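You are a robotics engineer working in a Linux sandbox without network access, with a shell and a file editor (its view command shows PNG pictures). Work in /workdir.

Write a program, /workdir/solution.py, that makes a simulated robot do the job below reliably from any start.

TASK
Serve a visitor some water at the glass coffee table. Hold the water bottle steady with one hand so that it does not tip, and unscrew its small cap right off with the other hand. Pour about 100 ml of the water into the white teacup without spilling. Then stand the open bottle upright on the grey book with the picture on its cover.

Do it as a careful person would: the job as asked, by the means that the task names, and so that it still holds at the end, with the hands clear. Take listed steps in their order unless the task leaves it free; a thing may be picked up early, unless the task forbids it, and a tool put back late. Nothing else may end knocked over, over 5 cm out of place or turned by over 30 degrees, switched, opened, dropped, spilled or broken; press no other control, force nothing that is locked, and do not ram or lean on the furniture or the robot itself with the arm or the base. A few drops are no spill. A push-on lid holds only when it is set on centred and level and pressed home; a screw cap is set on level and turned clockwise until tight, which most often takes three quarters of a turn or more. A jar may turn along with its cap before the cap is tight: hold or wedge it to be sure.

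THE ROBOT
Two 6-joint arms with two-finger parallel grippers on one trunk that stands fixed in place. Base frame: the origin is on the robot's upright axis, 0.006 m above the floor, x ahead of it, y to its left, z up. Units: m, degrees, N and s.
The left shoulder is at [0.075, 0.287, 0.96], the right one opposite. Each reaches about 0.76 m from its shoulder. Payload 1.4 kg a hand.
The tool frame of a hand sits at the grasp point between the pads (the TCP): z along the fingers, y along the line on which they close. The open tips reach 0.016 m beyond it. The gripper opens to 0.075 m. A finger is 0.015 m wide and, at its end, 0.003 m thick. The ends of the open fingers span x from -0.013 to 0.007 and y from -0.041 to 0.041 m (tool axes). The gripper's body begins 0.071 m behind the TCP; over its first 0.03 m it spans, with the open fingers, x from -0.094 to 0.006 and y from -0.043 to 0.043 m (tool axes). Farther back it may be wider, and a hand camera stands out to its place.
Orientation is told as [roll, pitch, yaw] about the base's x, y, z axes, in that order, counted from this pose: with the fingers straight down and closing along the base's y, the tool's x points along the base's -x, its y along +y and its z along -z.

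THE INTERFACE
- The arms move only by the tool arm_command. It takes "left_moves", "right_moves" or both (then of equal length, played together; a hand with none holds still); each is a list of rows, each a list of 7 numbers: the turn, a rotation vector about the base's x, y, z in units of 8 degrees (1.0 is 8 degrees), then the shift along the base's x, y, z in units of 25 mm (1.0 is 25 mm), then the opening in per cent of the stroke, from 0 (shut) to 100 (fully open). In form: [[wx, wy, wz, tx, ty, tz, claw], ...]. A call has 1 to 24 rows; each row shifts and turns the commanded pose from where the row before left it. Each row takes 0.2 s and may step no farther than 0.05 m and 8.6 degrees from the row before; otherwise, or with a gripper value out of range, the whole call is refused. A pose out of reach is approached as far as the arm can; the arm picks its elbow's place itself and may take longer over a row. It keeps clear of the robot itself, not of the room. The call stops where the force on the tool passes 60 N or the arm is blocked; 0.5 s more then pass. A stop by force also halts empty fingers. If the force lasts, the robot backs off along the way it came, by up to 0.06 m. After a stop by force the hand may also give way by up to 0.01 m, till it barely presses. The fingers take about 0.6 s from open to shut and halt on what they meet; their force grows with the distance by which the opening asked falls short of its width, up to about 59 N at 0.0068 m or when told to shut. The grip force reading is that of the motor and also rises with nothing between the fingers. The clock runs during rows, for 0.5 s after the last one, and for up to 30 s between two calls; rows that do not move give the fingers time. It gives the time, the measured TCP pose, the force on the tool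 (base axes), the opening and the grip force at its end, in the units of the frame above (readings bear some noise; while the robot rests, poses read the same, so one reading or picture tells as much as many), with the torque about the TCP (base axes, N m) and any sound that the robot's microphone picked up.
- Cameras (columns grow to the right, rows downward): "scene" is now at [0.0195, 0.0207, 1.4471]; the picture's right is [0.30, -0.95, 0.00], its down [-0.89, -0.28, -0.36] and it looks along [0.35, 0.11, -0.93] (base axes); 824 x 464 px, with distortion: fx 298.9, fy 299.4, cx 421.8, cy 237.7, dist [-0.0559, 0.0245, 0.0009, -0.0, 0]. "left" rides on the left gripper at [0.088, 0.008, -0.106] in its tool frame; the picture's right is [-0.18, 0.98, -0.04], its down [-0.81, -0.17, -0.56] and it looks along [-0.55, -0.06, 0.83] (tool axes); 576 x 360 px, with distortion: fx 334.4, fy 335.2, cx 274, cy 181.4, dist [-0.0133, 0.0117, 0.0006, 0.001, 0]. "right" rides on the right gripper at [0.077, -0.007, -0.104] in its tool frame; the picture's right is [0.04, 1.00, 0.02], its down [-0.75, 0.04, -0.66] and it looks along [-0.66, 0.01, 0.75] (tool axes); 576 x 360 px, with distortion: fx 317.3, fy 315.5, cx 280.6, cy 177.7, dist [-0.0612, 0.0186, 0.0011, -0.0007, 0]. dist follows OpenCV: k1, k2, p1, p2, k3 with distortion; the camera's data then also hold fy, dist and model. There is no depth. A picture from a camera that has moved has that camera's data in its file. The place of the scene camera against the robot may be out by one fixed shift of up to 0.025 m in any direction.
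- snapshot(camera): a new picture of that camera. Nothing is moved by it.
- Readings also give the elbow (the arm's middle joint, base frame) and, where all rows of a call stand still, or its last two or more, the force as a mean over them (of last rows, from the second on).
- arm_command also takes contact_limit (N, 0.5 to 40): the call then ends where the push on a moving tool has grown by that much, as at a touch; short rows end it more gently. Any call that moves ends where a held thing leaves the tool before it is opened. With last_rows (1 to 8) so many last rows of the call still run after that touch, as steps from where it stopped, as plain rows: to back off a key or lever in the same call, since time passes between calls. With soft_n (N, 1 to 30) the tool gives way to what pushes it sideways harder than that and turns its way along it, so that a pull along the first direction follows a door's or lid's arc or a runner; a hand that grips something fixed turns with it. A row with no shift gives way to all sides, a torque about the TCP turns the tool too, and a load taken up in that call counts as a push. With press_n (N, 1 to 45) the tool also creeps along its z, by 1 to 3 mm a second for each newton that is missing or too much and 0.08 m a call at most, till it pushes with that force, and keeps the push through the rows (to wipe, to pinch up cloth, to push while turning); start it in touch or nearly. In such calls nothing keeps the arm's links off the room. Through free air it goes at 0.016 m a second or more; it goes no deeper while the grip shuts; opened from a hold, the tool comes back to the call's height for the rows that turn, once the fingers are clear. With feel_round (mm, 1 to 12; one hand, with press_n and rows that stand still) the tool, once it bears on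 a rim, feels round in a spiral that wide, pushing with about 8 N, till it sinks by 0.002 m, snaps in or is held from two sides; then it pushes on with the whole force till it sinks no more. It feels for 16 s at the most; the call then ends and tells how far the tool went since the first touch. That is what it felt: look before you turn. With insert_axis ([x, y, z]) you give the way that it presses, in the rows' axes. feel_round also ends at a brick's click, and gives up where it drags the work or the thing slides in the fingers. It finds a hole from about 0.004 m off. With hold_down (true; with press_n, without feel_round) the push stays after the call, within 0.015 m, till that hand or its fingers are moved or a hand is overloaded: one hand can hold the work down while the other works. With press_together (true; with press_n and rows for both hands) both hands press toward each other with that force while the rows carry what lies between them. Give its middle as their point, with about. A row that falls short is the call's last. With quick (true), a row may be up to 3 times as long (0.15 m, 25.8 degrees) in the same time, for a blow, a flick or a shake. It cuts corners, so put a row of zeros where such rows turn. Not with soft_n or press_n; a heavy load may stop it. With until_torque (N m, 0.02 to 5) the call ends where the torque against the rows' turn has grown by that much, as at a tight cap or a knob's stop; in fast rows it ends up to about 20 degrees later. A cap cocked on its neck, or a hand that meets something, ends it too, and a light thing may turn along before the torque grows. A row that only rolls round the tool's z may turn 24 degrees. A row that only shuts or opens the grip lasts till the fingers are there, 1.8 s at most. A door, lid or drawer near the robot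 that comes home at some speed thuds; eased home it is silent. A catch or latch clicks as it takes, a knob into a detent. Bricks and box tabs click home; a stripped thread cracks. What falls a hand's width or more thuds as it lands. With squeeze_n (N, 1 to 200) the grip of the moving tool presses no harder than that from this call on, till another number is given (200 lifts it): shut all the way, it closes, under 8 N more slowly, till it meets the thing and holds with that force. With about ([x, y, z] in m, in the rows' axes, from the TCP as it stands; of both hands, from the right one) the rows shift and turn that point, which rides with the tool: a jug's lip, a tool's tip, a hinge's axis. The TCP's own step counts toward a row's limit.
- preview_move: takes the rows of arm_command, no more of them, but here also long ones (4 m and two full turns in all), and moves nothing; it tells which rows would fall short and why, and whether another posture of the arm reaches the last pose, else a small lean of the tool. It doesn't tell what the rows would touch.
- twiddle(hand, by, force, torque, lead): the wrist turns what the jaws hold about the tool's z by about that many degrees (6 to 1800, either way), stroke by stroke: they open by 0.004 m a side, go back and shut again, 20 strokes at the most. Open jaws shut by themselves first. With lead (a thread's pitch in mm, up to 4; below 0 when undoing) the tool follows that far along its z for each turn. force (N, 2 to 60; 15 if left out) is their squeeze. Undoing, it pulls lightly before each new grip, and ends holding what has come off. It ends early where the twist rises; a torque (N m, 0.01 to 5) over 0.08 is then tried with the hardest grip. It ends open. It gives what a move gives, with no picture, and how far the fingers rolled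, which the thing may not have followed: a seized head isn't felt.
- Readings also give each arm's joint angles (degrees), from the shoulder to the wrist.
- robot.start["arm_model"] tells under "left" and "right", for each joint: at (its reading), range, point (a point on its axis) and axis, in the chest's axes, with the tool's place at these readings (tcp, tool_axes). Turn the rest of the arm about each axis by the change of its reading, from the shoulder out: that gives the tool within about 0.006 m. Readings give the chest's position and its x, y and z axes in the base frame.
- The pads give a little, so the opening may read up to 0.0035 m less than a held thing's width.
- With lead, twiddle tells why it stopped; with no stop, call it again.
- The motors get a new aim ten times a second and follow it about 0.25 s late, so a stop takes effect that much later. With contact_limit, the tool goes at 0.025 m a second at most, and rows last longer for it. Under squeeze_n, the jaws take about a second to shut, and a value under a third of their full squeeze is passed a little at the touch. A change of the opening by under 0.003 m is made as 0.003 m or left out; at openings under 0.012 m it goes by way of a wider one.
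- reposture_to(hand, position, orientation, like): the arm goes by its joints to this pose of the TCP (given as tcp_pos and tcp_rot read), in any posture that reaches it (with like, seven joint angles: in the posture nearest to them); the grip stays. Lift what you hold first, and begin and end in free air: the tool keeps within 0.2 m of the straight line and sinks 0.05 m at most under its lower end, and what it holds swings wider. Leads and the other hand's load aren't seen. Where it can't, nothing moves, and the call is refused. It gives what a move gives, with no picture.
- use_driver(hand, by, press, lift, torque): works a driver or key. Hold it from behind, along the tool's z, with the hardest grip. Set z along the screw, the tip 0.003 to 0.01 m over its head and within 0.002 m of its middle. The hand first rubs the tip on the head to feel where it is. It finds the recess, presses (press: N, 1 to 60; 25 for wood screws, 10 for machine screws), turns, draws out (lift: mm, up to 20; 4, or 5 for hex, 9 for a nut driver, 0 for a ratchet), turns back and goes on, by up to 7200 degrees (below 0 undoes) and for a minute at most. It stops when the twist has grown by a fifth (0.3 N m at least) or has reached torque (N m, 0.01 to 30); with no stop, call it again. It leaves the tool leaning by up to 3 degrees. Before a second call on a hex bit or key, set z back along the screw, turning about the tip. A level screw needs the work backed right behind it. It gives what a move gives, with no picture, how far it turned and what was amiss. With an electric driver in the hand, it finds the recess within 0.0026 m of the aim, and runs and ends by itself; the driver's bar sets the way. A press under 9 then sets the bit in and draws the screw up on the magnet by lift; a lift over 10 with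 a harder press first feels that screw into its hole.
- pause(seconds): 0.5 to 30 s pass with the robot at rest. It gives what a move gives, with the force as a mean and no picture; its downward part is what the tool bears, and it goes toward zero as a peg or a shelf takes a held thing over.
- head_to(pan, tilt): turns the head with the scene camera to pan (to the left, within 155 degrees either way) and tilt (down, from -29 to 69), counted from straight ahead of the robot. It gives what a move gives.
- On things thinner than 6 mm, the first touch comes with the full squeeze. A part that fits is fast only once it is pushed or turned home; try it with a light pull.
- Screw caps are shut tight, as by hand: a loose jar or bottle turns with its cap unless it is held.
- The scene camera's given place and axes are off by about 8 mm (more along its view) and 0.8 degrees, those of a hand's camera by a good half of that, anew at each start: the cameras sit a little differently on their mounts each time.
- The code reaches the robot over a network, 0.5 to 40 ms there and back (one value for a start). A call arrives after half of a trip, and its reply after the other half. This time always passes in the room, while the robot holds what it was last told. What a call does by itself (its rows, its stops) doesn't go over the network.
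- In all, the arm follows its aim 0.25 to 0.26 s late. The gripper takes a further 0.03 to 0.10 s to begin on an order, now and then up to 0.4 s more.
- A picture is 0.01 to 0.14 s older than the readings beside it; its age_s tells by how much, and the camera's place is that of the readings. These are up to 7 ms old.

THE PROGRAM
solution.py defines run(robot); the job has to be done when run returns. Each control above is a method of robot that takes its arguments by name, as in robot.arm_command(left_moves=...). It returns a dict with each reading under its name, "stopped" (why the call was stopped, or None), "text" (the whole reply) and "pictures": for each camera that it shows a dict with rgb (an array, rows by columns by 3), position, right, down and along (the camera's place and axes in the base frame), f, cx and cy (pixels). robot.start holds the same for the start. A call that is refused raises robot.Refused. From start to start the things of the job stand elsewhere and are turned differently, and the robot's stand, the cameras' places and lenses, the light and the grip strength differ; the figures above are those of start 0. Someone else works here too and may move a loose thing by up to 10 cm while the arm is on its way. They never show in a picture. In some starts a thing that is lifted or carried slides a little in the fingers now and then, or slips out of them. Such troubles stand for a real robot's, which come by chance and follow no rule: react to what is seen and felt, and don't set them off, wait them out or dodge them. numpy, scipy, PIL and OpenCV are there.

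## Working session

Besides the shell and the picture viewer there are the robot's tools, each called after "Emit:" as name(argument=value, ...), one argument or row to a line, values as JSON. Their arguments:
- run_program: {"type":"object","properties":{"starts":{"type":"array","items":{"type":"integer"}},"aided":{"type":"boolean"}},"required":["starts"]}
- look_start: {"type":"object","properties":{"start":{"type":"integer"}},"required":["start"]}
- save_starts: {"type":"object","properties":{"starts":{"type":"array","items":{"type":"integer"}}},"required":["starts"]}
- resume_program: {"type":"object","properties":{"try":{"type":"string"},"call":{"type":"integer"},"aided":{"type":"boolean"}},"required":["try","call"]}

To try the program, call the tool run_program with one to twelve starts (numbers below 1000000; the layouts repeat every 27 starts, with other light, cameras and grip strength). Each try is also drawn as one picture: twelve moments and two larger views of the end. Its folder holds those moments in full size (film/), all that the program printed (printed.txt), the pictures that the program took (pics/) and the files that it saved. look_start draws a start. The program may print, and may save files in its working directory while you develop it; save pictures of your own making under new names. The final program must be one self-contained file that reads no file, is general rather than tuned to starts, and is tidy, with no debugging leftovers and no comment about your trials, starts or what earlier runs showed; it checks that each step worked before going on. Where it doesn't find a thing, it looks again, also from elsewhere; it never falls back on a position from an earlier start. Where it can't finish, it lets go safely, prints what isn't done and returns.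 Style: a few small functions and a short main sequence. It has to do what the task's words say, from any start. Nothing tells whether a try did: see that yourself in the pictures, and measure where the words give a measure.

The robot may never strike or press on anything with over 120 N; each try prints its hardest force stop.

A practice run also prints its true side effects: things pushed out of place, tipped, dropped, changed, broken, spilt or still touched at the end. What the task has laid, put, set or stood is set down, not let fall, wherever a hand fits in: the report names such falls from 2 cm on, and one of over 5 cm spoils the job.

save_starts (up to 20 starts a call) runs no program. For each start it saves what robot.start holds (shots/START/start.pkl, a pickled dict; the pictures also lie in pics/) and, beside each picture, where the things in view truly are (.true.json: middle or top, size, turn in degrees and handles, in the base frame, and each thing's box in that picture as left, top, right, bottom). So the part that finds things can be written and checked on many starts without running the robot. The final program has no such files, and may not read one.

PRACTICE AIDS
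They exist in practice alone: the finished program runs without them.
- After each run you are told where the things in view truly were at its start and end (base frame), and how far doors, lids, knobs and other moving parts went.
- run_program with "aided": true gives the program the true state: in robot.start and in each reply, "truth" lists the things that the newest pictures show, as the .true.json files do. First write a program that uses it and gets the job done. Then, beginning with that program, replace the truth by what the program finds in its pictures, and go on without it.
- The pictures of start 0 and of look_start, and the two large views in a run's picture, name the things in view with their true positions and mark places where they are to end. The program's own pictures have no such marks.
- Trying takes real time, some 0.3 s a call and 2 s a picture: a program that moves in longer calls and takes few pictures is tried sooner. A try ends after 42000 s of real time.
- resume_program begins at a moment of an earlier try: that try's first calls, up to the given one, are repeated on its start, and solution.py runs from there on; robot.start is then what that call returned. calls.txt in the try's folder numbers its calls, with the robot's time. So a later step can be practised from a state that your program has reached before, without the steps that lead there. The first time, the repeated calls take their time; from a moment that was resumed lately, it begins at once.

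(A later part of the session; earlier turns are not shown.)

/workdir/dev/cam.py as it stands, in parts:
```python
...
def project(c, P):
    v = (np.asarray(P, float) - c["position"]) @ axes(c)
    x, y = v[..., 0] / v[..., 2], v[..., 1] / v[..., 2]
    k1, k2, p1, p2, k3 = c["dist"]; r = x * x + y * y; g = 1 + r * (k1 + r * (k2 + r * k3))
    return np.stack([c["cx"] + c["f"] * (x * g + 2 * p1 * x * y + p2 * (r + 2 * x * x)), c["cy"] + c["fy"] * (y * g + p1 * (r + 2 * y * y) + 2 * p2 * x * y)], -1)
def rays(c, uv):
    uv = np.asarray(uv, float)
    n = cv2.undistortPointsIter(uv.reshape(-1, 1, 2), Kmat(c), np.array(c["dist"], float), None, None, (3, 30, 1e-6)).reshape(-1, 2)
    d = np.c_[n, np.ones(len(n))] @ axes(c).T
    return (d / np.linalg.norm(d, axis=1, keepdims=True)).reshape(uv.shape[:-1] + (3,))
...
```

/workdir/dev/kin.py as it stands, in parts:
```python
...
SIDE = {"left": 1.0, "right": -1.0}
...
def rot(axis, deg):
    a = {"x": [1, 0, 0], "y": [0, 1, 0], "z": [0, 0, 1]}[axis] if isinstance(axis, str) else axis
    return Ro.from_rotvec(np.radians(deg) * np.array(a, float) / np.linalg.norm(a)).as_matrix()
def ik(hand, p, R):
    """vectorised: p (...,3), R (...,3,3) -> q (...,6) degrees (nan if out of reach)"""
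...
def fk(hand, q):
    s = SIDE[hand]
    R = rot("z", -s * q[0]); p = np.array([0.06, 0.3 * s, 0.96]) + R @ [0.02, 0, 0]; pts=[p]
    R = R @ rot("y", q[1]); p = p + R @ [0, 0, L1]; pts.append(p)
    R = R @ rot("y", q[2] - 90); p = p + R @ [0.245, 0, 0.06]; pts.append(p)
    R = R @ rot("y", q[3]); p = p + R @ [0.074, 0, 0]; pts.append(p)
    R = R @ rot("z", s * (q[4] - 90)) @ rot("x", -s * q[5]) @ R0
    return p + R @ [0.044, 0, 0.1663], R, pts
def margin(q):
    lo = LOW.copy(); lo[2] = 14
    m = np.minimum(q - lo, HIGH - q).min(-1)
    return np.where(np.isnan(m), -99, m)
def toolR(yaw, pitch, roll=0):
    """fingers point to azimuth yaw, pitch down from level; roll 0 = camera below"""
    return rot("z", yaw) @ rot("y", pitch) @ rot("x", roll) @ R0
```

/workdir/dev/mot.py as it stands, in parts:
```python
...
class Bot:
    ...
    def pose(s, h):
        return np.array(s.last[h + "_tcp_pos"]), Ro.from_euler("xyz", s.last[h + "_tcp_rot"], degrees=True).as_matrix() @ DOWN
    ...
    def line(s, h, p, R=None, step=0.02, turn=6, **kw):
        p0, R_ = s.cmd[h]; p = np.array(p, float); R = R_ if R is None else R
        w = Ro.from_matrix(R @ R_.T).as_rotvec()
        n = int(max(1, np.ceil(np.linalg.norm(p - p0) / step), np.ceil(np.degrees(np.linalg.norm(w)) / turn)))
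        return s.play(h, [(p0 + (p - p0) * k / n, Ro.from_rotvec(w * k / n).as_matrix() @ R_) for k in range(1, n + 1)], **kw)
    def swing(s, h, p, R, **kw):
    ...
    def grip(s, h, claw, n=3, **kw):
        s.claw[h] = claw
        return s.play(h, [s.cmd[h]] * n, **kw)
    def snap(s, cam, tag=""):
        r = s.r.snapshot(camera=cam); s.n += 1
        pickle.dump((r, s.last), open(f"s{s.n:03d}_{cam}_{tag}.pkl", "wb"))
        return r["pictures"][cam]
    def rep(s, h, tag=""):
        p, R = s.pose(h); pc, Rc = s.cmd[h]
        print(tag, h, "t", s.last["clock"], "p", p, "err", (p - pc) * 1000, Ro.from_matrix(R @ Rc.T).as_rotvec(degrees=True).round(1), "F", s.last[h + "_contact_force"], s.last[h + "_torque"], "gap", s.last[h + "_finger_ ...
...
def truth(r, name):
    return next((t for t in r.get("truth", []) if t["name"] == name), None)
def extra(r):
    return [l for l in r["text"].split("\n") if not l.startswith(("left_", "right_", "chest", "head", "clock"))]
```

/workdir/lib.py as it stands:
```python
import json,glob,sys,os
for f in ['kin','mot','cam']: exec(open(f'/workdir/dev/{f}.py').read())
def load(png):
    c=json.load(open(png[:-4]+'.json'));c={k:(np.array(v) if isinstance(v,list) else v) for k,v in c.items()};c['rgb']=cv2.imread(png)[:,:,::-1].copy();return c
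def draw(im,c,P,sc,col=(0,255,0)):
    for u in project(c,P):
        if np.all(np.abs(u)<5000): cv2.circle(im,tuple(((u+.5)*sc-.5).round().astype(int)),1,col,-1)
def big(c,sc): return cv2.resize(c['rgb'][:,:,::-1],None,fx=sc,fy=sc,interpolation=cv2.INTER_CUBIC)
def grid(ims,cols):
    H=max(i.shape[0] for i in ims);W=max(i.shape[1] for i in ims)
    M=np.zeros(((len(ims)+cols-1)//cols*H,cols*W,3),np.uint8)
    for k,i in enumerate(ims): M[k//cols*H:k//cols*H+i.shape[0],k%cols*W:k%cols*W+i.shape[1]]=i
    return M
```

View /workdir/v/a.png

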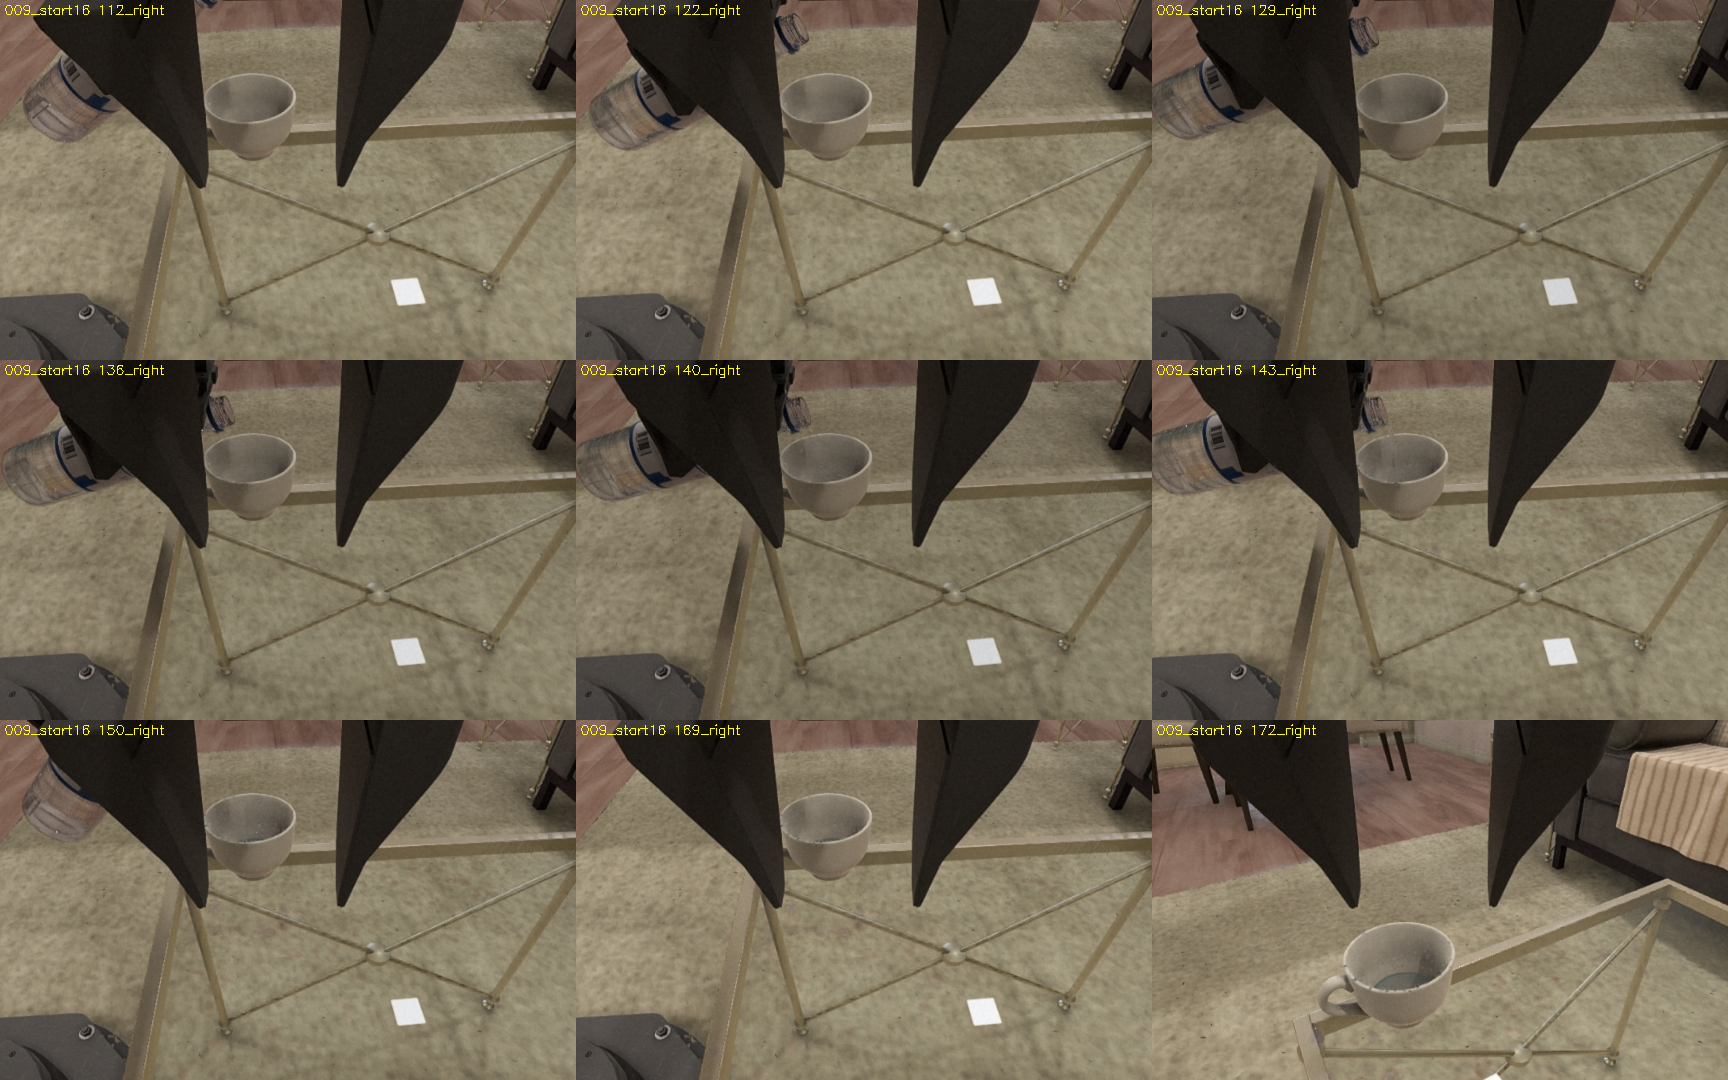

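```bash
cd /workdir; python3 - <<'E'
from lib import *
P='runs/009_start16/pics/'
ims=[]
for f,(x,y) in [('133_right',(250,95)),('140_right',(250,95)),('143_right',(250,95)),('146_right',(250,95)),('169_right',(250,95)),('172_right',(245,250))]:
    im=cv2.imread(P+f+'.png')[::-1,::-1][y-70:y+70,x-70:x+70]
    ims.append(cv2.resize(im,None,fx=3,fy=3,interpolation=cv2.INTER_CUBIC))
for f in ['170_scene','152_scene']:
    c=load(P+f+'.png');x,y=project(c,[.425,.176,.45]).astype(int)
    ims.append(cv2.resize(c['rgb'][y-30:y+30,x-30:x+30,::-1],None,fx=7,fy=7,interpolation=cv2.INTER_CUBIC))
a=grid(ims,4)
b=grid([cv2.imread(P+f+'.png')[::-1,::-1] for f in ['147_left','151_left','083_right']],3)[:,:a.shape[1]]
cv2.imwrite('v/a.png',np.vstack([a,b]))
E
```

```text
(no output)
```

View /workdir/v/a.png

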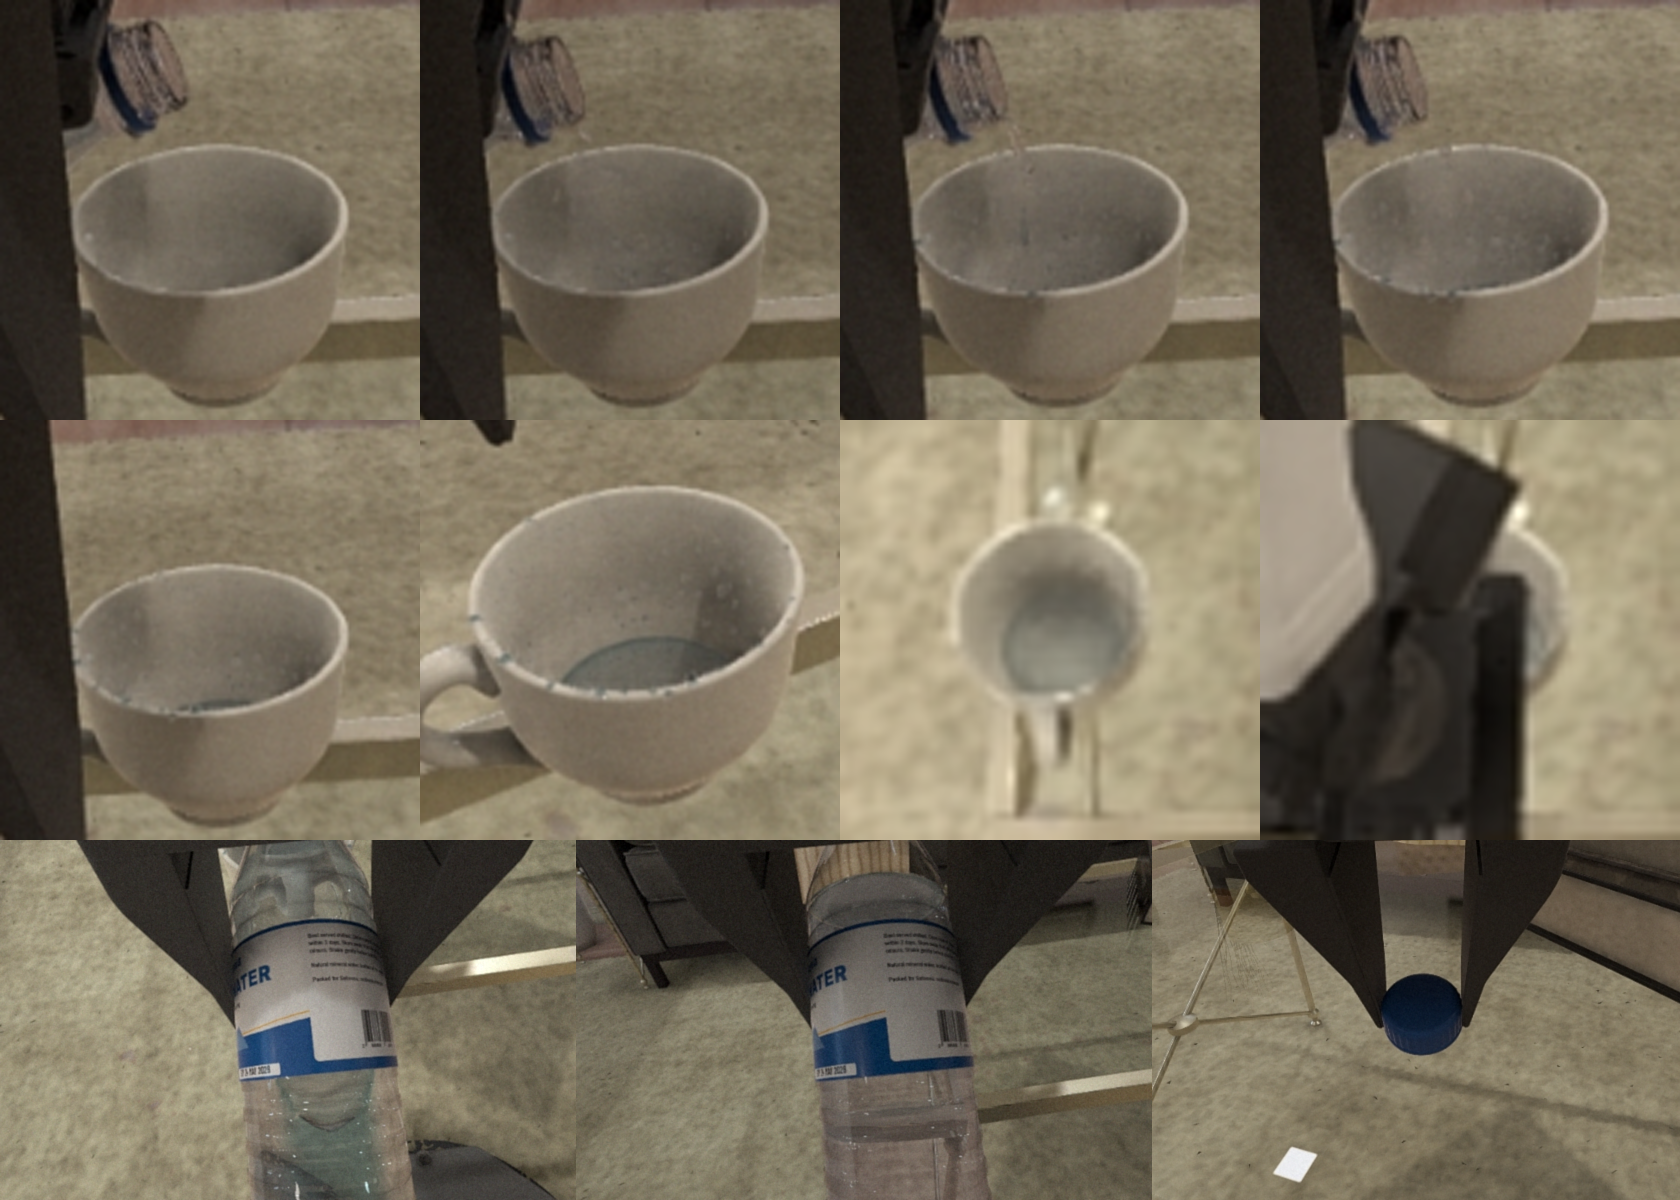

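```bash
cd /workdir; cat >> dev/mot.py <<'E'
KP = np.array([80, 80, 80, 10, 10, 10.0])
def sagged(h, p, R, W):
    q = ik(h, p, R)
    J = np.array([(fk(h, q + np.eye(6)[i] * 0.01)[0][2] - p[2]) / np.radians(0.01) for i in range(6)])
    return fk(h, q + np.degrees(J * W / KP))[:2]
def watch_pose(C, az, el, dist, off=18):
    """camera at azimuth az from the target"""
    R = toolR(az + 180, el + off)
    cam = np.array(C) + dist * (rot("z", az) @ rot("y", -el))[:, 0]
    return cam - R @ [0.081, 0, -0.104], R
E
cat > dev/e6.py <<'E'
T = 0.404
def pour_pose(C,az,spin,tilt,g=0.095,pitch=20):
    h = max(0.085, 0.213 * np.cos(np.radians(tilt - 5)) + 0.021 + 0.005)
    Rb=rot('z',az)@rot('y',tilt)
    lip=np.array([C[0],C[1],T+h])-0.015*rot('z',az)[:,0]
    p=lip-Rb@[0.011,0,0.213-g]
    return p,Rb@toolR(spin,pitch)
def run(robot):
    robot.start.update(robot.pause(seconds=0.5))
    b = Bot(robot); b.claw = {"left": 0, "right": 0}
    def st(tag):
        r = b.last; g = lambda n: {k: v for k, v in (truth(r, n) or {}).items() if k not in ("name", "size")}; print(tag, r["clock"], g("water bottle"), [e for e in extra(b.last) if "allow" not in e]); return r
    b.cmd["right"] = (b.cmd["right"][0] + [0.0024, 0.0036, 0.0076], b.cmd["right"][1])
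    b.cmd["left"] = (np.array([0.41, -0.03, T + 0.092]), toolR(-85, 20))
    b.line("right", [0.44, -0.2, 0.68]); b.line("right", [0.44, -0.2, T + 0.06], toolR(15, 75))
    b.line("right", [0.44, -0.2, T + 0.01], step=0.005)
    b.grip("right", 100); b.line("right", [0.44, -0.2, T + 0.2])
    R = toolR(-85, 20); W = np.array([0.41, -0.03, T + 0.18])
    b.line("left", *sagged("left", W, R, 4.2), step=0.01); st("lift"); b.rep("left")
    C = (0.425, 0.176); az = 0
    P = np.array([0.55, 0.3, 0.68]); RW = toolR(0, 35)
    def weigh():
        b.swing("left", P, RW); q0 = ik("left", P, RW); D = []; F = []
        for sg in (1, -1) * 4:
            b.line("left", *fk("left", q0 + sg * np.array([0, 0, 0, 3, 0, 0]))[:2], step=0.02)
            b.line("left", P, RW, step=0.002)
            b.last = robot.pause(seconds=1); D.append((ik("left", *b.pose("left")) - q0)[3]); F.append(b.last["left_contact_force"][2])
        print("weigh", np.round(D, 2), np.mean(D), np.mean(F))
    weigh()
    b.swing("right", *watch_pose([*C, T + 0.06], -80, 55, 0.28)); b.rep("right"); b.snap("right", "empty")
    p, R = pour_pose(C, az, 0, 50); b.line("left", *sagged("left", p, R, 4.2), step=0.015, turn=3); st("pre")
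    for tilt in [60, 70, 75, 77, 79, 81, 82, 83, 84, 85, 86, 87, 88, 89, 90][:NSTEP]:
        p, R = pour_pose(C, az, 0, tilt)
        b.line("left", *sagged("left", p, R, 4.2), step=0.008, turn=1.0)
        b.last = robot.pause(seconds=4); st(f"tilt {tilt}"); print("    ", ((b.pose("left")[0] - p) * 1000).round(1), Ro.from_matrix(b.pose("left")[1] @ R.T).as_rotvec(degrees=True).round(1), b.last["left_finger_gap"]); b.snap("right", f"t{tilt}")
    for tilt in (80, 70, 60, 50):
        p, R = pour_pose(C, az, 0, tilt); b.line("left", *sagged("left", p, R, 4.2), step=0.015, turn=5)
    b.snap("right", "after")
    weigh()
    b.swing("left", [0.5, 0.5, 0.68], toolR(20, 45))
    for el, d in ((60, 0.2), (45, 0.2)):
        b.swing("right", *watch_pose([*C, T + 0.06], -110, el, d)); b.snap("right", "close")
    b.swing("right", *watch_pose([*C, T + 0.05], -100, 5, 0.2)); b.snap("right", "side")
    b.swing("left", [0.35, 0.5, 0.7], toolR(20, 140)); b.last = robot.pause(seconds=25); st("dump")
    weigh()
E
(cat dev/kin.py dev/mot.py dev/e6.py; echo "NSTEP = 11") > solution.py;  python3 -c "
from lib import *
for a in [(-80,55,.28),(-110,60,.2),(-110,45,.2),(-100,5,.2)]: print(ik('right',*watch_pose([.425,.176,.46],*a)),watch_pose([.425,.176,.46],*a)[0])
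print(ik('left',[0.35, 0.5, 0.7], toolR(20, 140)),ik('left',[0.55, 0.3, 0.68], toolR(0, 35)))"
```

```text
[ 48.0558      nan      nan      nan  76.6902 -50.6954] [0.4342 0.1241 0.6136]
[ 52.7822      nan      nan      nan  86.4716 -16.8632] [0.4253 0.1768 0.5483]
[ 50.6746      nan      nan      nan  81.3592 -17.3524] [0.4175 0.1553 0.5455]
[ 39.5276 105.4875  67.9975 -54.3238  53.3101 -18.4379] [0.4125 0.1052 0.5114]
[-30.1331      nan      nan      nan  97.7456  -6.5535] [ -0.      59.082  118.1151 -52.1971  90.      -0.    ]
```

Emit:
resume_program(
  try="008_start16",
  call=62,
  aided=true,
)

```text
start 16: the program crashed; ended at 134 s after 32 calls; force stops 0; side effects: water bottle is still touched; picture: runs/010_start16/film.png
truly, at the start (base frame, m): water bottle middle [0.488, -0.051, 0.51], turned 112.0 degrees; teacup middle [0.418, 0.175, 0.435], turned 170.0 degrees; grey design book middle [0.648, -0.377, 0.458], turned -33.0 degrees; lid middle [0.488, -0.051, 0.614], turned 112.0 degrees
truly, at the end (base frame, m): water bottle middle [0.53, 0.299, 0.666], turned -166.0 degrees; teacup middle [0.412, 0.177, 0.435], turned -178.0 degrees; grey design book middle [0.648, -0.377, 0.458], turned -33.0 degrees; lid middle [0.447, -0.199, 0.41], turned 69.0 degrees; glass coffee table middle [0.608, -0.228, 0.202], turned -88.0 degrees; grey design book cover middle [0.649, -0.376, 0.469], turned to -0.0 degrees (shut 0.0, open 175.0); black photo book cover middle [0.646, -0.385, 0.444], turned to -0.0 degrees (shut 0.0, open 175.0); black photo book middle [0.647, -0.384, 0.424], turned 145.0 degrees
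truly, parts that move: grey design book cover turns from 0 (shut) to 175 (open) degrees: -0 at the start, -0 to -0 on the way, -0 at the end; black photo book cover turns from 0 (shut) to 175 (open) degrees: -0 at the start, -0 to -0 on the way, -0 at the end
lift 97.9 {'centre': [0.407, -0.026, 0.586], 'yaw': 98.0, 'tilt': 2, 'foot_top_z': [0.478, 0.694]} []
 left t 97.9 p [ 0.4058 -0.026   0.5753] err [-17.7123  15.1905 -31.5222] [4.3 5.3 1.6] F [1.6, -1.2, -9.0] [0.09, 0.03, 0.07] gap 0.0589 48.4 q [ 29.2  88.4  96.7 -60.5  39.5 -26.9]
weigh [4.48 3.34 3.82 2.91 4.13 3.07 4.43 2.5 ] 3.5850003536160333 -5.7
Traceback (most recent call last):
  File "solution.py", line 143, in run
    b.swing("right", *watch_pose([*C, T + 0.06], -80, 55, 0.28)); b.rep("right"); b.snap("right", "empty")
    ~~~~~~~^^^^^^^^^^^^^^^^^^^^^^^^^^^^^^^^^^^^^^^^^^^^^^^^^^^^^
  File "solution.py", line 76, in swing
    assert margin(q1) > 0, q1
           ^^^^^^^^^^^^^^
AssertionError: [ 48.0558      nan      nan      nan  76.6902 -50.6954]
```

```bash
cd /workdir; cat >> dev/mot.py <<'E'
def watch_pose(C, az, el, dist, off=27, h="right"):
    cam = np.array(C) + dist * (rot("z", az) @ rot("y", -el))[:, 0]
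    o = []
    for roll in range(-180, 180, 10):
        R = rot("z", az + 180) @ rot("y", el) @ rot("x", roll) @ toolR(0, off)
        p = cam - R @ [0.081, 0, -0.104]
        o.append((float(margin(ik(h, p, R))), roll, p, R))
    m = max(o, key=lambda t: t[0])
    return m[2], m[3]
E
sed -i 's/\[0.35, 0.5, 0.7\], toolR(20, 140)/[0.3, 0.45, 0.66], toolR(30, 130)/; s/((60, 0.2), (45, 0.2))/((70, 0.2), (50, 0.2))/' dev/e6.py
(cat dev/kin.py dev/mot.py dev/e6.py; echo "NSTEP = 11") > solution.py;  python3 -c "
from lib import *
for a in [(-80,55,.28),(-95,52,.30),(-110,70,.2),(-110,50,.2),(-100,5,.2)]: print(ik('right',*watch_pose([.425,.176,.46],*a)),watch_pose([.425,.176,.46],*a)[0])
print(ik('left',[0.3, 0.45, 0.66], toolR(30, 130)))"; sed -i 's/-80, 55, 0.28/-90, 50, 0.32/' dev/e6.py solution.py
```

```text
[ 53.395   81.5717  67.7721   9.0838  92.071  -81.7332] [0.4215 0.1036 0.5943]
[ 56.2905  75.2698  85.0209  -7.1463  98.7415 -73.9182] [0.3979 0.0857 0.6043]
[  64.9368  106.5986   42.7885    3.3927  114.3253 -106.2275] [0.3923 0.1579 0.5248]
[ 64.7365 104.6093  54.0684 -15.6113 113.4662 -83.5082] [0.3875 0.1449 0.5168]
[ 43.8846 104.9864  67.0802 -46.5202  64.1179 -29.0331] [0.4089 0.1096 0.4906]
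[-31.3398  84.8369  60.6712  74.4841  90.8612  -1.0264]
```

Emit:
resume_program(
  try="008_start16",
  call=62,
  aided=true,
)

```text
start 16: the program ran to its end; ended at 318 s after 132 calls; force stops 0; side effects: spilled 391 ml or g; water bottle is still touched; something was spilt; picture: runs/011_start16/film.png
truly, at the start (base frame, m): water bottle middle [0.488, -0.051, 0.51], turned 112.0 degrees; teacup middle [0.418, 0.175, 0.435], turned 170.0 degrees; grey design book middle [0.648, -0.377, 0.458], turned -33.0 degrees; lid middle [0.488, -0.051, 0.614], turned 112.0 degrees
truly, at the end (base frame, m): water bottle middle [0.441, 0.197, 0.6], turned -165.0 degrees; teacup middle [0.421, 0.167, 0.435], turned 175.0 degrees; grey design book middle [0.648, -0.377, 0.458], turned -33.0 degrees; glass coffee table middle [0.608, -0.228, 0.202], turned -88.0 degrees
truly, parts that move: grey design book cover turns from 0 (shut) to 175 (open) degrees: -0 at the start, -0 to -0 on the way, -0 at the end; black photo book cover turns from 0 (shut) to 175 (open) degrees: -0 at the start, -0 to -0 on the way, -0 at the end
h [3.86 3.36 3.66 3.29 4.25 2.96 3.93 2.55] 3.4826366091013545 -5.6875
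 right t 137.2 p [0.4122 0.0703 0.6312] err [-0.3217  0.2344  7.3284] [1.3 0.3 0.4] F [-3.7, -5.1, 3.2] [0.1, -0.08, -0.04] gap 0.0745 0.1 q [ 50.6  70.4  81.    7.1  89.1 -64.8]
pre 141.6 {'centre': [0.355, 0.197, 0.55], 'yaw': -165.0, 'tilt': 44, 'foot_top_z': [0.447, 0.653]} ['left hand out of reach, approached as far as the arm can: row 19 (row 19: the arm would meet the other arm; short by 0.013 m and 2.0 degrees)']
tilt 60 148.8 {'centre': [0.355, 0.197, 0.55], 'yaw': -165.0, 'tilt': 44, 'foot_top_z': [0.446, 0.653]} []
     [40.8 16.4 36.7] [ -0.4 -14.5  -0.3] 0.058
tilt 70 156.0 {'centre': [0.355, 0.197, 0.55], 'yaw': -165.0, 'tilt': 44, 'foot_top_z': [0.446, 0.653]} []
     [47.7 16.4 49.4] [ -0.4 -24.5  -0.3] 0.058
tilt 75 162.3 {'centre': [0.355, 0.197, 0.55], 'yaw': -165.0, 'tilt': 44, 'foot_top_z': [0.446, 0.653]} []
     [49.9 16.4 56.5] [ -0.5 -29.5  -0.3] 0.058
tilt 77 167.9 {'centre': [0.355, 0.197, 0.55], 'yaw': -165.0, 'tilt': 44, 'foot_top_z': [0.446, 0.653]} []
     [50.6 16.4 59.4] [ -0.5 -31.5  -0.3] 0.058
tilt 79 173.5 {'centre': [0.355, 0.197, 0.55], 'yaw': -165.0, 'tilt': 44, 'foot_top_z': [0.446, 0.653]} []
     [51.  16.4 62.1] [ -0.5 -33.5  -0.2] 0.058
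tilt 81 179.2 {'centre': [0.347, 0.199, 0.547], 'yaw': -163.0, 'tilt': 46, 'foot_top_z': [0.446, 0.649]} []
     [44.3 19.9 56.9] [  0.5 -32.9  -0.3] 0.058
tilt 82 184.6 {'centre': [0.344, 0.2, 0.549], 'yaw': -163.0, 'tilt': 48, 'foot_top_z': [0.449, 0.649]} []
     [41.8 20.7 56.7] [  0.7 -32.6  -0.3] 0.058
tilt 83 190.0 {'centre': [0.348, 0.198, 0.553], 'yaw': -163.0, 'tilt': 48, 'foot_top_z': [0.453, 0.652]} []
     [44.8 19.  58.5] [  0.4 -33.   -0.3] 0.058
tilt 84 195.5 {'centre': [0.348, 0.198, 0.555], 'yaw': -163.0, 'tilt': 49, 'foot_top_z': [0.456, 0.653]} []
     [45.2 19.  58.4] [  0.3 -33.2  -0.1] 0.058
tilt 85 200.9 {'centre': [0.349, 0.198, 0.557], 'yaw': -162.0, 'tilt': 50, 'foot_top_z': [0.459, 0.654]} []
     [46.  18.6 58.6] [  0.5 -33.1  -0.1] 0.058
tilt 86 206.4 {'centre': [0.35, 0.197, 0.559], 'yaw': -162.0, 'tilt': 51, 'foot_top_z': [0.462, 0.656]} []
     [46.6 18.2 59. ] [  0.3 -33.4   0. ] 0.058
weigh [-30.62 -29.17 -28.36 -29.5  -27.7  -29.31 -28.   -29.85] -29.063841812289787 -5.05
dump 281.5 {'centre': [0.21, 0.35, 0.573], 'yaw': -26.0, 'tilt': 99, 'foot_top_z': [0.518, 0.628]} []
weigh [-31.83 -32.9  -31.67 -32.45 -31.99 -33.46 -32.1  -32.92] -32.413912692194344 -0.8875000000000001
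```

```bash
cd /workdir; mkdir -p src; cat > src/a_geom.py <<'E'
import cv2
import numpy as np
from scipy import ndimage, optimize
from scipy.spatial.transform import Rotation

X, Y, Z = 0, 1, 2

# ---------------------------------------------------------------- poses and arm geometry
# A pose is a 4 x 4 matrix in the base frame. These functions also take whole arrays of them.

JOINT_LOW = np.array([-148, -88, 14, -88, 2, -118])
JOINT_HIGH = np.array([173, 118, 175, 88, 178, 118])
STIFFNESS = np.array([80, 80, 80, 10, 10, 10])  # N m / rad

# Balls that cover an arm: link (forearm, wrist, tool), place on that link, radius.
BALLS = np.array(
    [[0, 0, 0, 0, 0.06], [0, 0.07, 0, 0.06, 0.05], [0, 0.13, 0, 0.06, 0.04],
     [0, 0.19, 0, 0.06, 0.04], [0, 0.245, 0, 0.06, 0.045], [1, 0.07, 0, 0.06, 0.04],
     [2, -0.044, 0, -0.17, 0.04], [2, -0.044, 0, -0.125, 0.04],
     [2, 0.085, 0, -0.108, 0.03], [2, 0.04, 0, -0.095, 0.02]]
    + [[2, x, s * y, z, r] for x, y, z, r in [(-0.02, 0.025, -0.08, 0.03), (-0.07, 0.025, -0.08, 0.025),
                                              (-0.015, 0.04, -0.03, 0.018), (0, 0.038, 0.005, 0.008)]
       for s in (1, -1)])


def vec(x, y, z):
    return np.stack(np.broadcast_arrays(x, y, z), -1).astype(float)


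def shift(p):
    pose = np.zeros(np.shape(p)[:-1] + (4, 4)) + np.eye(4)
    pose[..., :3, 3] = p
    return pose


def turn(axis, degrees):
    pose = np.zeros(np.shape(degrees) + (4, 4)) + np.eye(4)
    i, j, a = (axis + 1) % 3, (axis + 2) % 3, np.radians(degrees)
    pose[..., i, i] = pose[..., j, j] = np.cos(a)
    pose[..., j, i], pose[..., i, j] = np.sin(a), -np.sin(a)
    return pose


def up(height):
    return shift(vec(0, 0, height))


def place(pose):
    return pose[..., :3, 3]


def pointing(yaw, pitch):
    """Hand with its fingers toward yaw and pitched down, jaws level and camera underneath."""
    return turn(Z, yaw) @ turn(Y, np.add(pitch, 90))


def links(side, q):
    """Forearm, wrist and tool poses at joint angles q; side is 1 for the left arm, -1 for the right."""
    q = np.moveaxis(np.asarray(q, float), -1, 0)
    forearm = (shift([0.06, 0.3 * side, 0.96]) @ turn(Z, -side * q[0]) @ shift([0.02, 0, 0])
               @ turn(Y, q[1]) @ up(0.264) @ turn(Y, q[2] - 90))
    wrist = forearm @ shift([0.245, 0, 0.06]) @ turn(Y, q[3])
    tool = (wrist @ shift([0.074, 0, 0]) @ turn(Z, side * (q[4] - 90)) @ turn(X, -side * q[5])
            @ turn(Y, 90) @ shift([0.044, 0, 0.1663]))
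    return forearm, wrist, tool


def joints(side, pose):
    """Joint angles that give a tool pose; see slack for whether the arm has them."""
    x, y, z = (pose[..., :3, k] for k in range(3))
    w = place(pose) - 0.044 * x - 0.1663 * z - [0.06, 0.3 * side, 0.96]
    swing = np.arctan2(w[..., Y], w[..., X])
    across = [v[..., Y] * np.cos(swing) - v[..., X] * np.sin(swing) for v in (x, y, z)]
    pitch = np.arctan2(z[..., X] * np.cos(swing) + z[..., Y] * np.sin(swing), -z[..., Z])
    out = np.hypot(w[..., X], w[..., Y]) - 0.02 - 0.074 * np.sin(pitch)
    high = w[..., Z] + 0.074 * np.cos(pitch)
    upper, fore = 0.264, np.hypot(0.245, 0.06)
    bend = np.arccos(np.clip((out ** 2 + high ** 2 - upper ** 2 - fore ** 2) / (2 * upper * fore), -1, 1))
    shoulder = np.arctan2(out, high) - np.arctan2(fore * np.sin(bend), upper + fore * np.cos(bend))
    elbow = bend + np.arctan2(0.06, 0.245)
    return np.degrees(np.stack([-side * swing, shoulder, elbow, np.pi - pitch - shoulder - elbow,
                                np.pi / 2 + side * np.arcsin(np.clip(across[Z], -1, 1)),
                                -side * np.arctan2(across[X], across[Y])], -1))


def slack(q):
    """Degrees that are left to the nearest joint limit; below zero where the pose is out of reach."""
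    return np.minimum((q - JOINT_LOW) * [1, 1, 0.4, 1, 0.5, 1], (JOINT_HIGH - q) * [1, 1, 1, 1, 0.5, 1]).min(-1)


def balls(side, q):
    """Centres of the balls that cover the arm."""
    frames = np.stack(links(side, q), -3)[..., BALLS[:, 0].astype(int), :, :]
    return place(frames) + np.einsum("...ij,...j", frames[..., :3, :3], BALLS[:, 1:4])
E
cat > dev/e7.py <<'E'
import re
def M(p,R):
    m=np.eye(4);m[:3,:3]=R;m[:3,3]=p;return m
def run(robot):
    b = Bot(robot); rng=np.random.default_rng(0); T=0.47; out=[]
    b.swing("left", [0.33, 0.05, T + 0.13], toolR(-100, 20)); b.grip("left", 78)
    b.swing("right", [0.3, -0.25, T + 0.33], toolR(30, 75)); print(extra(b.last))
    for W,RL in [([0.33,0.0,T+.1],toolR(-103,20)),([0.45,0.0,T+.1],toolR(-80,20)),([0.42,0.03,T+.1],toolR(15,20)),([0.36,0.05,T+.1],toolR(-20,95))]:
        b.swing("left", W, RL); print("LEFT", extra(b.last)); ql=ik("left",*b.cmd["left"]); n=0
        while n<30:
            P=np.array(W)+[0,0,0.119]; R=toolR(rng.uniform(-40,130),rng.uniform(50,90))
            d=rng.normal(size=3)*[.5,.5,.3]+[0,-.7,.8]; d/=np.linalg.norm(d)
            ps=[P+d*(0.14-0.008*k) for k in range(24)]
            if min(margin(ik("right",p,R)) for p in ps)<3: continue
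            n+=1; p0,R_=b.cmd["right"]
            row=[*map(float, Ro.from_matrix(R @ R_.T).as_rotvec(degrees=True) / 8), *map(float, (ps[0] - p0) / 0.025), 65]
            r=robot.preview_move(right_moves=[row]+[[0,0,0,*map(float,-d*0.008/0.025),65]]*23)
            out.append((ql,[ik("right",p,R) for p in ps],r["text"]))
    pickle.dump(out,open("coll.pkl","wb"))
E
cat dev/kin.py dev/mot.py dev/e7.py > solution.py
```

```text
(no output)
```

Emit:
run_program(
  starts=[24],
  aided=true,
)

```text
start 24: the program ran to its end; ended at 16 s after 127 calls; force stops 0; side effects: none; picture: runs/012_start24/film.png
truly, at the start (base frame, m): water bottle middle [0.597, -0.136, 0.515], turned -134.0 degrees; teacup middle [0.626, 0.117, 0.44], turned -49.0 degrees; grey design book middle [0.654, -0.378, 0.463], turned -95.0 degrees; lid middle [0.597, -0.136, 0.619], turned -134.0 degrees; grey design book cover middle [0.656, -0.378, 0.474], turned to -0.0 degrees (shut 0.0, open 175.0); black photo book cover middle [0.637, -0.392, 0.449], turned to -0.0 degrees (shut 0.0, open 175.0); black photo book middle [0.635, -0.392, 0.43], turned -95.0 degrees
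truly, at the end (base frame, m): water bottle middle [0.597, -0.136, 0.515], turned -134.0 degrees; teacup middle [0.626, 0.117, 0.44], turned -49.0 degrees; grey design book middle [0.654, -0.378, 0.463], turned -95.0 degrees; lid middle [0.597, -0.136, 0.619], turned -134.0 degrees; glass coffee table middle [0.643, -0.206, 0.207], turned -96.0 degrees
truly, parts that move: grey design book cover turns from 0 (shut) to 175 (open) degrees: -0 at the start, -0 to -0 on the way, -0 at the end; black photo book cover turns from 0 (shut) to 175 (open) degrees: -0 at the start, -0 to -0 on the way, -0 at the end
["right joints allow a turn about the tool's z of: [150.0, -100.0]"]
LEFT ["left joints allow a turn about the tool's z of: [60.0, -180.0]"]
LEFT ["left joints allow a turn about the tool's z of: [90.0, -150.0]"]
LEFT ["left joints allow a turn about the tool's z of: [110.0, -70.0]"]
LEFT ["left joints allow a turn about the tool's z of: [140.0, -100.0]"]
```

```bash
cd /workdir; cat > t4.py <<'E'
import pickle,re,glob
exec(open('src/a_geom.py').read())
out=pickle.load(open(sorted(glob.glob('runs/*/coll.pkl'))[-1],'rb'))
N=['elb','f1','f2','f3','J4','J5m','J6a','J6b','cam','stalk','bl','bl','bu','bu','fm','fm','tip','tip']
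res=[]
for n,(ql,qs,t) in enumerate(out):
    m=re.search(r'row (\d+): (.*?);',t)
    k=int(m.group(1))-1 if m else 23
    a=balls(1,ql);b=balls(-1,qs[k])
    D=np.linalg.norm(a[:,None]-b,axis=-1)-BALLS[:,4][:,None]-BALLS[:,4]
    i,j=np.unravel_index(D.argmin(),D.shape)
    res.append(f"{k}{'' if m and 'other arm' in m.group(2) else ('?'+m.group(2) if m else 'ok')}:{N[i]}-{N[j]}:{D.min()*1000:.0f}")
    if n%30==29: print(' '.join(res));print();res=[]
    assert abs(joints(-1,links(-1,qs[k])[2])-qs[k]).max()<1e-6
E
python3 t4.py
```

```text
23ok:bu-tip:-2 21:bu-tip:-16 0?the arm would meet the robot's body:bu-tip:118 23ok:bu-fm:-20 0?the arm would meet the robot's body:elb-J5m:45 18:bu-tip:-7 23ok:bu-fm:-4 10:f1-J5m:36 23ok:bu-fm:15 23ok:bu-fm:9 23ok:bu-tip:-18 18:bu-tip:-1 23ok:bu-tip:-5 23ok:bu-tip:13 15:f1-J5m:-0 9:f1-J5m:10 19:f1-J5m:-4 23ok:bu-fm:-12 23ok:bu-tip:-12 16:f1-J5m:-1 13:f1-J5m:3 23ok:bu-tip:-14 23ok:bu-tip:-4 23ok:bu-fm:-17 21:bu-tip:-23 23ok:bu-fm:-12 23:bu-fm:-18 14:f1-J5m:10 23ok:bu-fm:-15 0?the arm would meet the robot's body:bu-tip:124

22:bu-tip:-23 23:bu-tip:-12 18:J5m-bu:11 23ok:bu-fm:-17 1:f1-J5m:31 23ok:bu-tip:-10 23ok:bu-fm:4 23ok:bu-tip:-5 23ok:bu-tip:-27 23ok:bu-tip:-11 23ok:bu-fm:-20 22:f1-J5m:-9 23ok:bu-fm:-18 23ok:bu-tip:-11 23ok:bu-fm:12 18:bu-tip:4 23ok:bu-fm:-14 23ok:bu-tip:-9 23ok:bu-fm:-23 0:f1-bl:3 23ok:bu-tip:8 21:bu-tip:-16 20:bu-tip:6 23ok:bu-fm:-12 23:J6b-tip:-16 23ok:bu-tip:-9 23ok:bu-fm:-11 23ok:bu-fm:-14 23ok:bu-tip:-19 23ok:bu-tip:10

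20:J5m-cam:-19 23ok:bu-fm:-12 12:J5m-cam:-10 5:f2-cam:-17 23ok:bu-tip:-27 23ok:bu-tip:4 20:J5m-cam:-31 18:f3-cam:4 0:f1-bu:8 23ok:bu-tip:-1 17:J5m-cam:-27 0:f2-cam:-43 0:elb-J4:-28 23ok:J5m-cam:3 14:f3-cam:-0 0:f1-cam:-25 23ok:J5m-cam:11 16:f3-cam:-4 23ok:bu-tip:2 9:f3-cam:-6 19:J5m-cam:-12 2:f1-cam:9 23ok:bu-tip:14 9:J5m-cam:-12 0:J5m-tip:-11 21:f3-cam:-14 0:f1-bl:6 23ok:J5m-cam:5 23ok:f3-cam:-6 0?the arm would meet the robot's body:f1-J6b:-48

0:f1-J5m:-46 0:f1-bu:-26 0:f3-bu:12 0:f1-J6b:-50 0:f1-J5m:-4 0:f1-J5m:-30 0:f2-bl:-52 0:f3-stalk:-40 6:f2-J5m:-6 0:J4-fm:-31 0:f3-bu:-30 0:J4-fm:0 0:f3-bu:12 0:f2-bl:-18 0:f3-fm:-32 0:f2-bu:-51 0:J4-fm:6 0:f1-J5m:-30 0:f1-J5m:-14 6:f3-bu:17 7:f2-J5m:-8 0:f1-J5m:-38 0:f2-bu:-10 0:f3-bu:-6 0?the arm would meet the robot's body:f1-J5m:14 0:f2-bu:-37 0:J4-bu:17 0:f1-J6b:-52 0:J4-fm:-11 0:f2-J5m:-8
```

```bash
cd /workdir; python3 - <<'E'
from lib import *
for s,pts in [(0,[(208,333),(268,224),(687,385)]),(2,[(623,283),(520,203),(300,328)]),(10,[(735,393),(672,255),(250,343)]),(20,[(724,330),(628,188),(250,353)])]:
    c=pickle.load(open(f'shots/{s}/start.pkl','rb'))['pictures']['scene']
    d=rays(c,pts);print((c['position']+d*((0.893-c['position'][2])/d[:,2])[:,None]).round(3).tolist())
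import re
exec(open('src/a_geom.py').read())
out=pickle.load(open(sorted(glob.glob('runs/*/coll.pkl'))[-1],'rb'))
for ql,qs,t in out:
    if "robot's body" in t: print(qs[0].round(),balls(-1,qs[0])[[4,6,8]].round(3).tolist())
E
```

```text
[[-0.068, 0.399, 0.893], [0.158, 0.396, 0.893], [0.105, -0.429, 0.893]]
[[-0.07, -0.407, 0.893], [0.15, -0.343, 0.893], [0.154, 0.107, 0.893]]
[[-0.068, -0.396, 0.893], [0.13, -0.397, 0.893], [0.16, 0.2, 0.893]]
[[-0.069, -0.431, 0.893], [0.162, -0.432, 0.893], [0.161, 0.149, 0.893]]
[ 42.  26. 154. -24.  57. -50.] [[0.208, -0.169, 0.953], [0.231, -0.151, 0.888], [0.24, -0.21, 0.758]]
[ 56.  25. 116.  40. 125.  92.] [[0.245, -0.024, 1.046], [0.242, -0.024, 0.975], [0.185, 0.017, 0.85]]
[ 48.  21. 142.   2.  72. -49.] [[0.222, -0.119, 0.989], [0.235, -0.106, 0.921], [0.251, -0.198, 0.813]]
[ 58.  30. 127.  -3. 121.  46.] [[0.221, -0.045, 0.988], [0.236, -0.018, 0.924], [0.176, -0.022, 0.794]]
[ 59.  35. 116.  32. 122.  96.] [[0.235, -0.006, 0.992], [0.231, -0.009, 0.922], [0.17, 0.035, 0.8]]
```

```bash
cd /workdir; cat > dev/e8.py <<'E'
import json
def run(robot):
    b = Bot(robot)
    for h in SIDE:
        b.swing(h, *fk(h, [-80, 5, 100, 10, 90, 0])[:2]); print(extra(b.last))
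        b.snap(h, "park")
    T={}
    for pan in (-10, 35, -55):
        robot.head_to(pan=pan, tilt=68)
        r=robot.snapshot(camera="scene")
        for t in r["truth"]: T[t["name"]]=t
    for h,q in (("right",[-60,45,100,65,90,0]),("right",[0,45,90,65,90,0]),("left",[25,45,90,65,90,0])):
        b.swing(h,*fk(h,q)[:2]); print(extra(b.last)); r=robot.snapshot(camera=h)
        for t in r["truth"]: T[t["name"]]=t
    json.dump(T,open("truth.json","w"))
E
cat dev/kin.py dev/mot.py dev/e8.py > solution.py; python3 -c "
from lib import *
for q in ([-80, 5, 100, 10, 90, 0],[-60,45,100,65,90,0],[0,45,90,65,90,0]):
  p,R,_=fk('right',q);print(p,p+R@[.081,0,-.104])"
```

```text
[ 0.1458 -0.7869  1.0761] [ 0.1235 -0.6603  1.0466]
[ 0.179  -0.5062  0.7943] [ 0.17   -0.4905  0.9249]
[ 0.3588 -0.3     0.8051] [ 0.3183 -0.3     0.9305]
```

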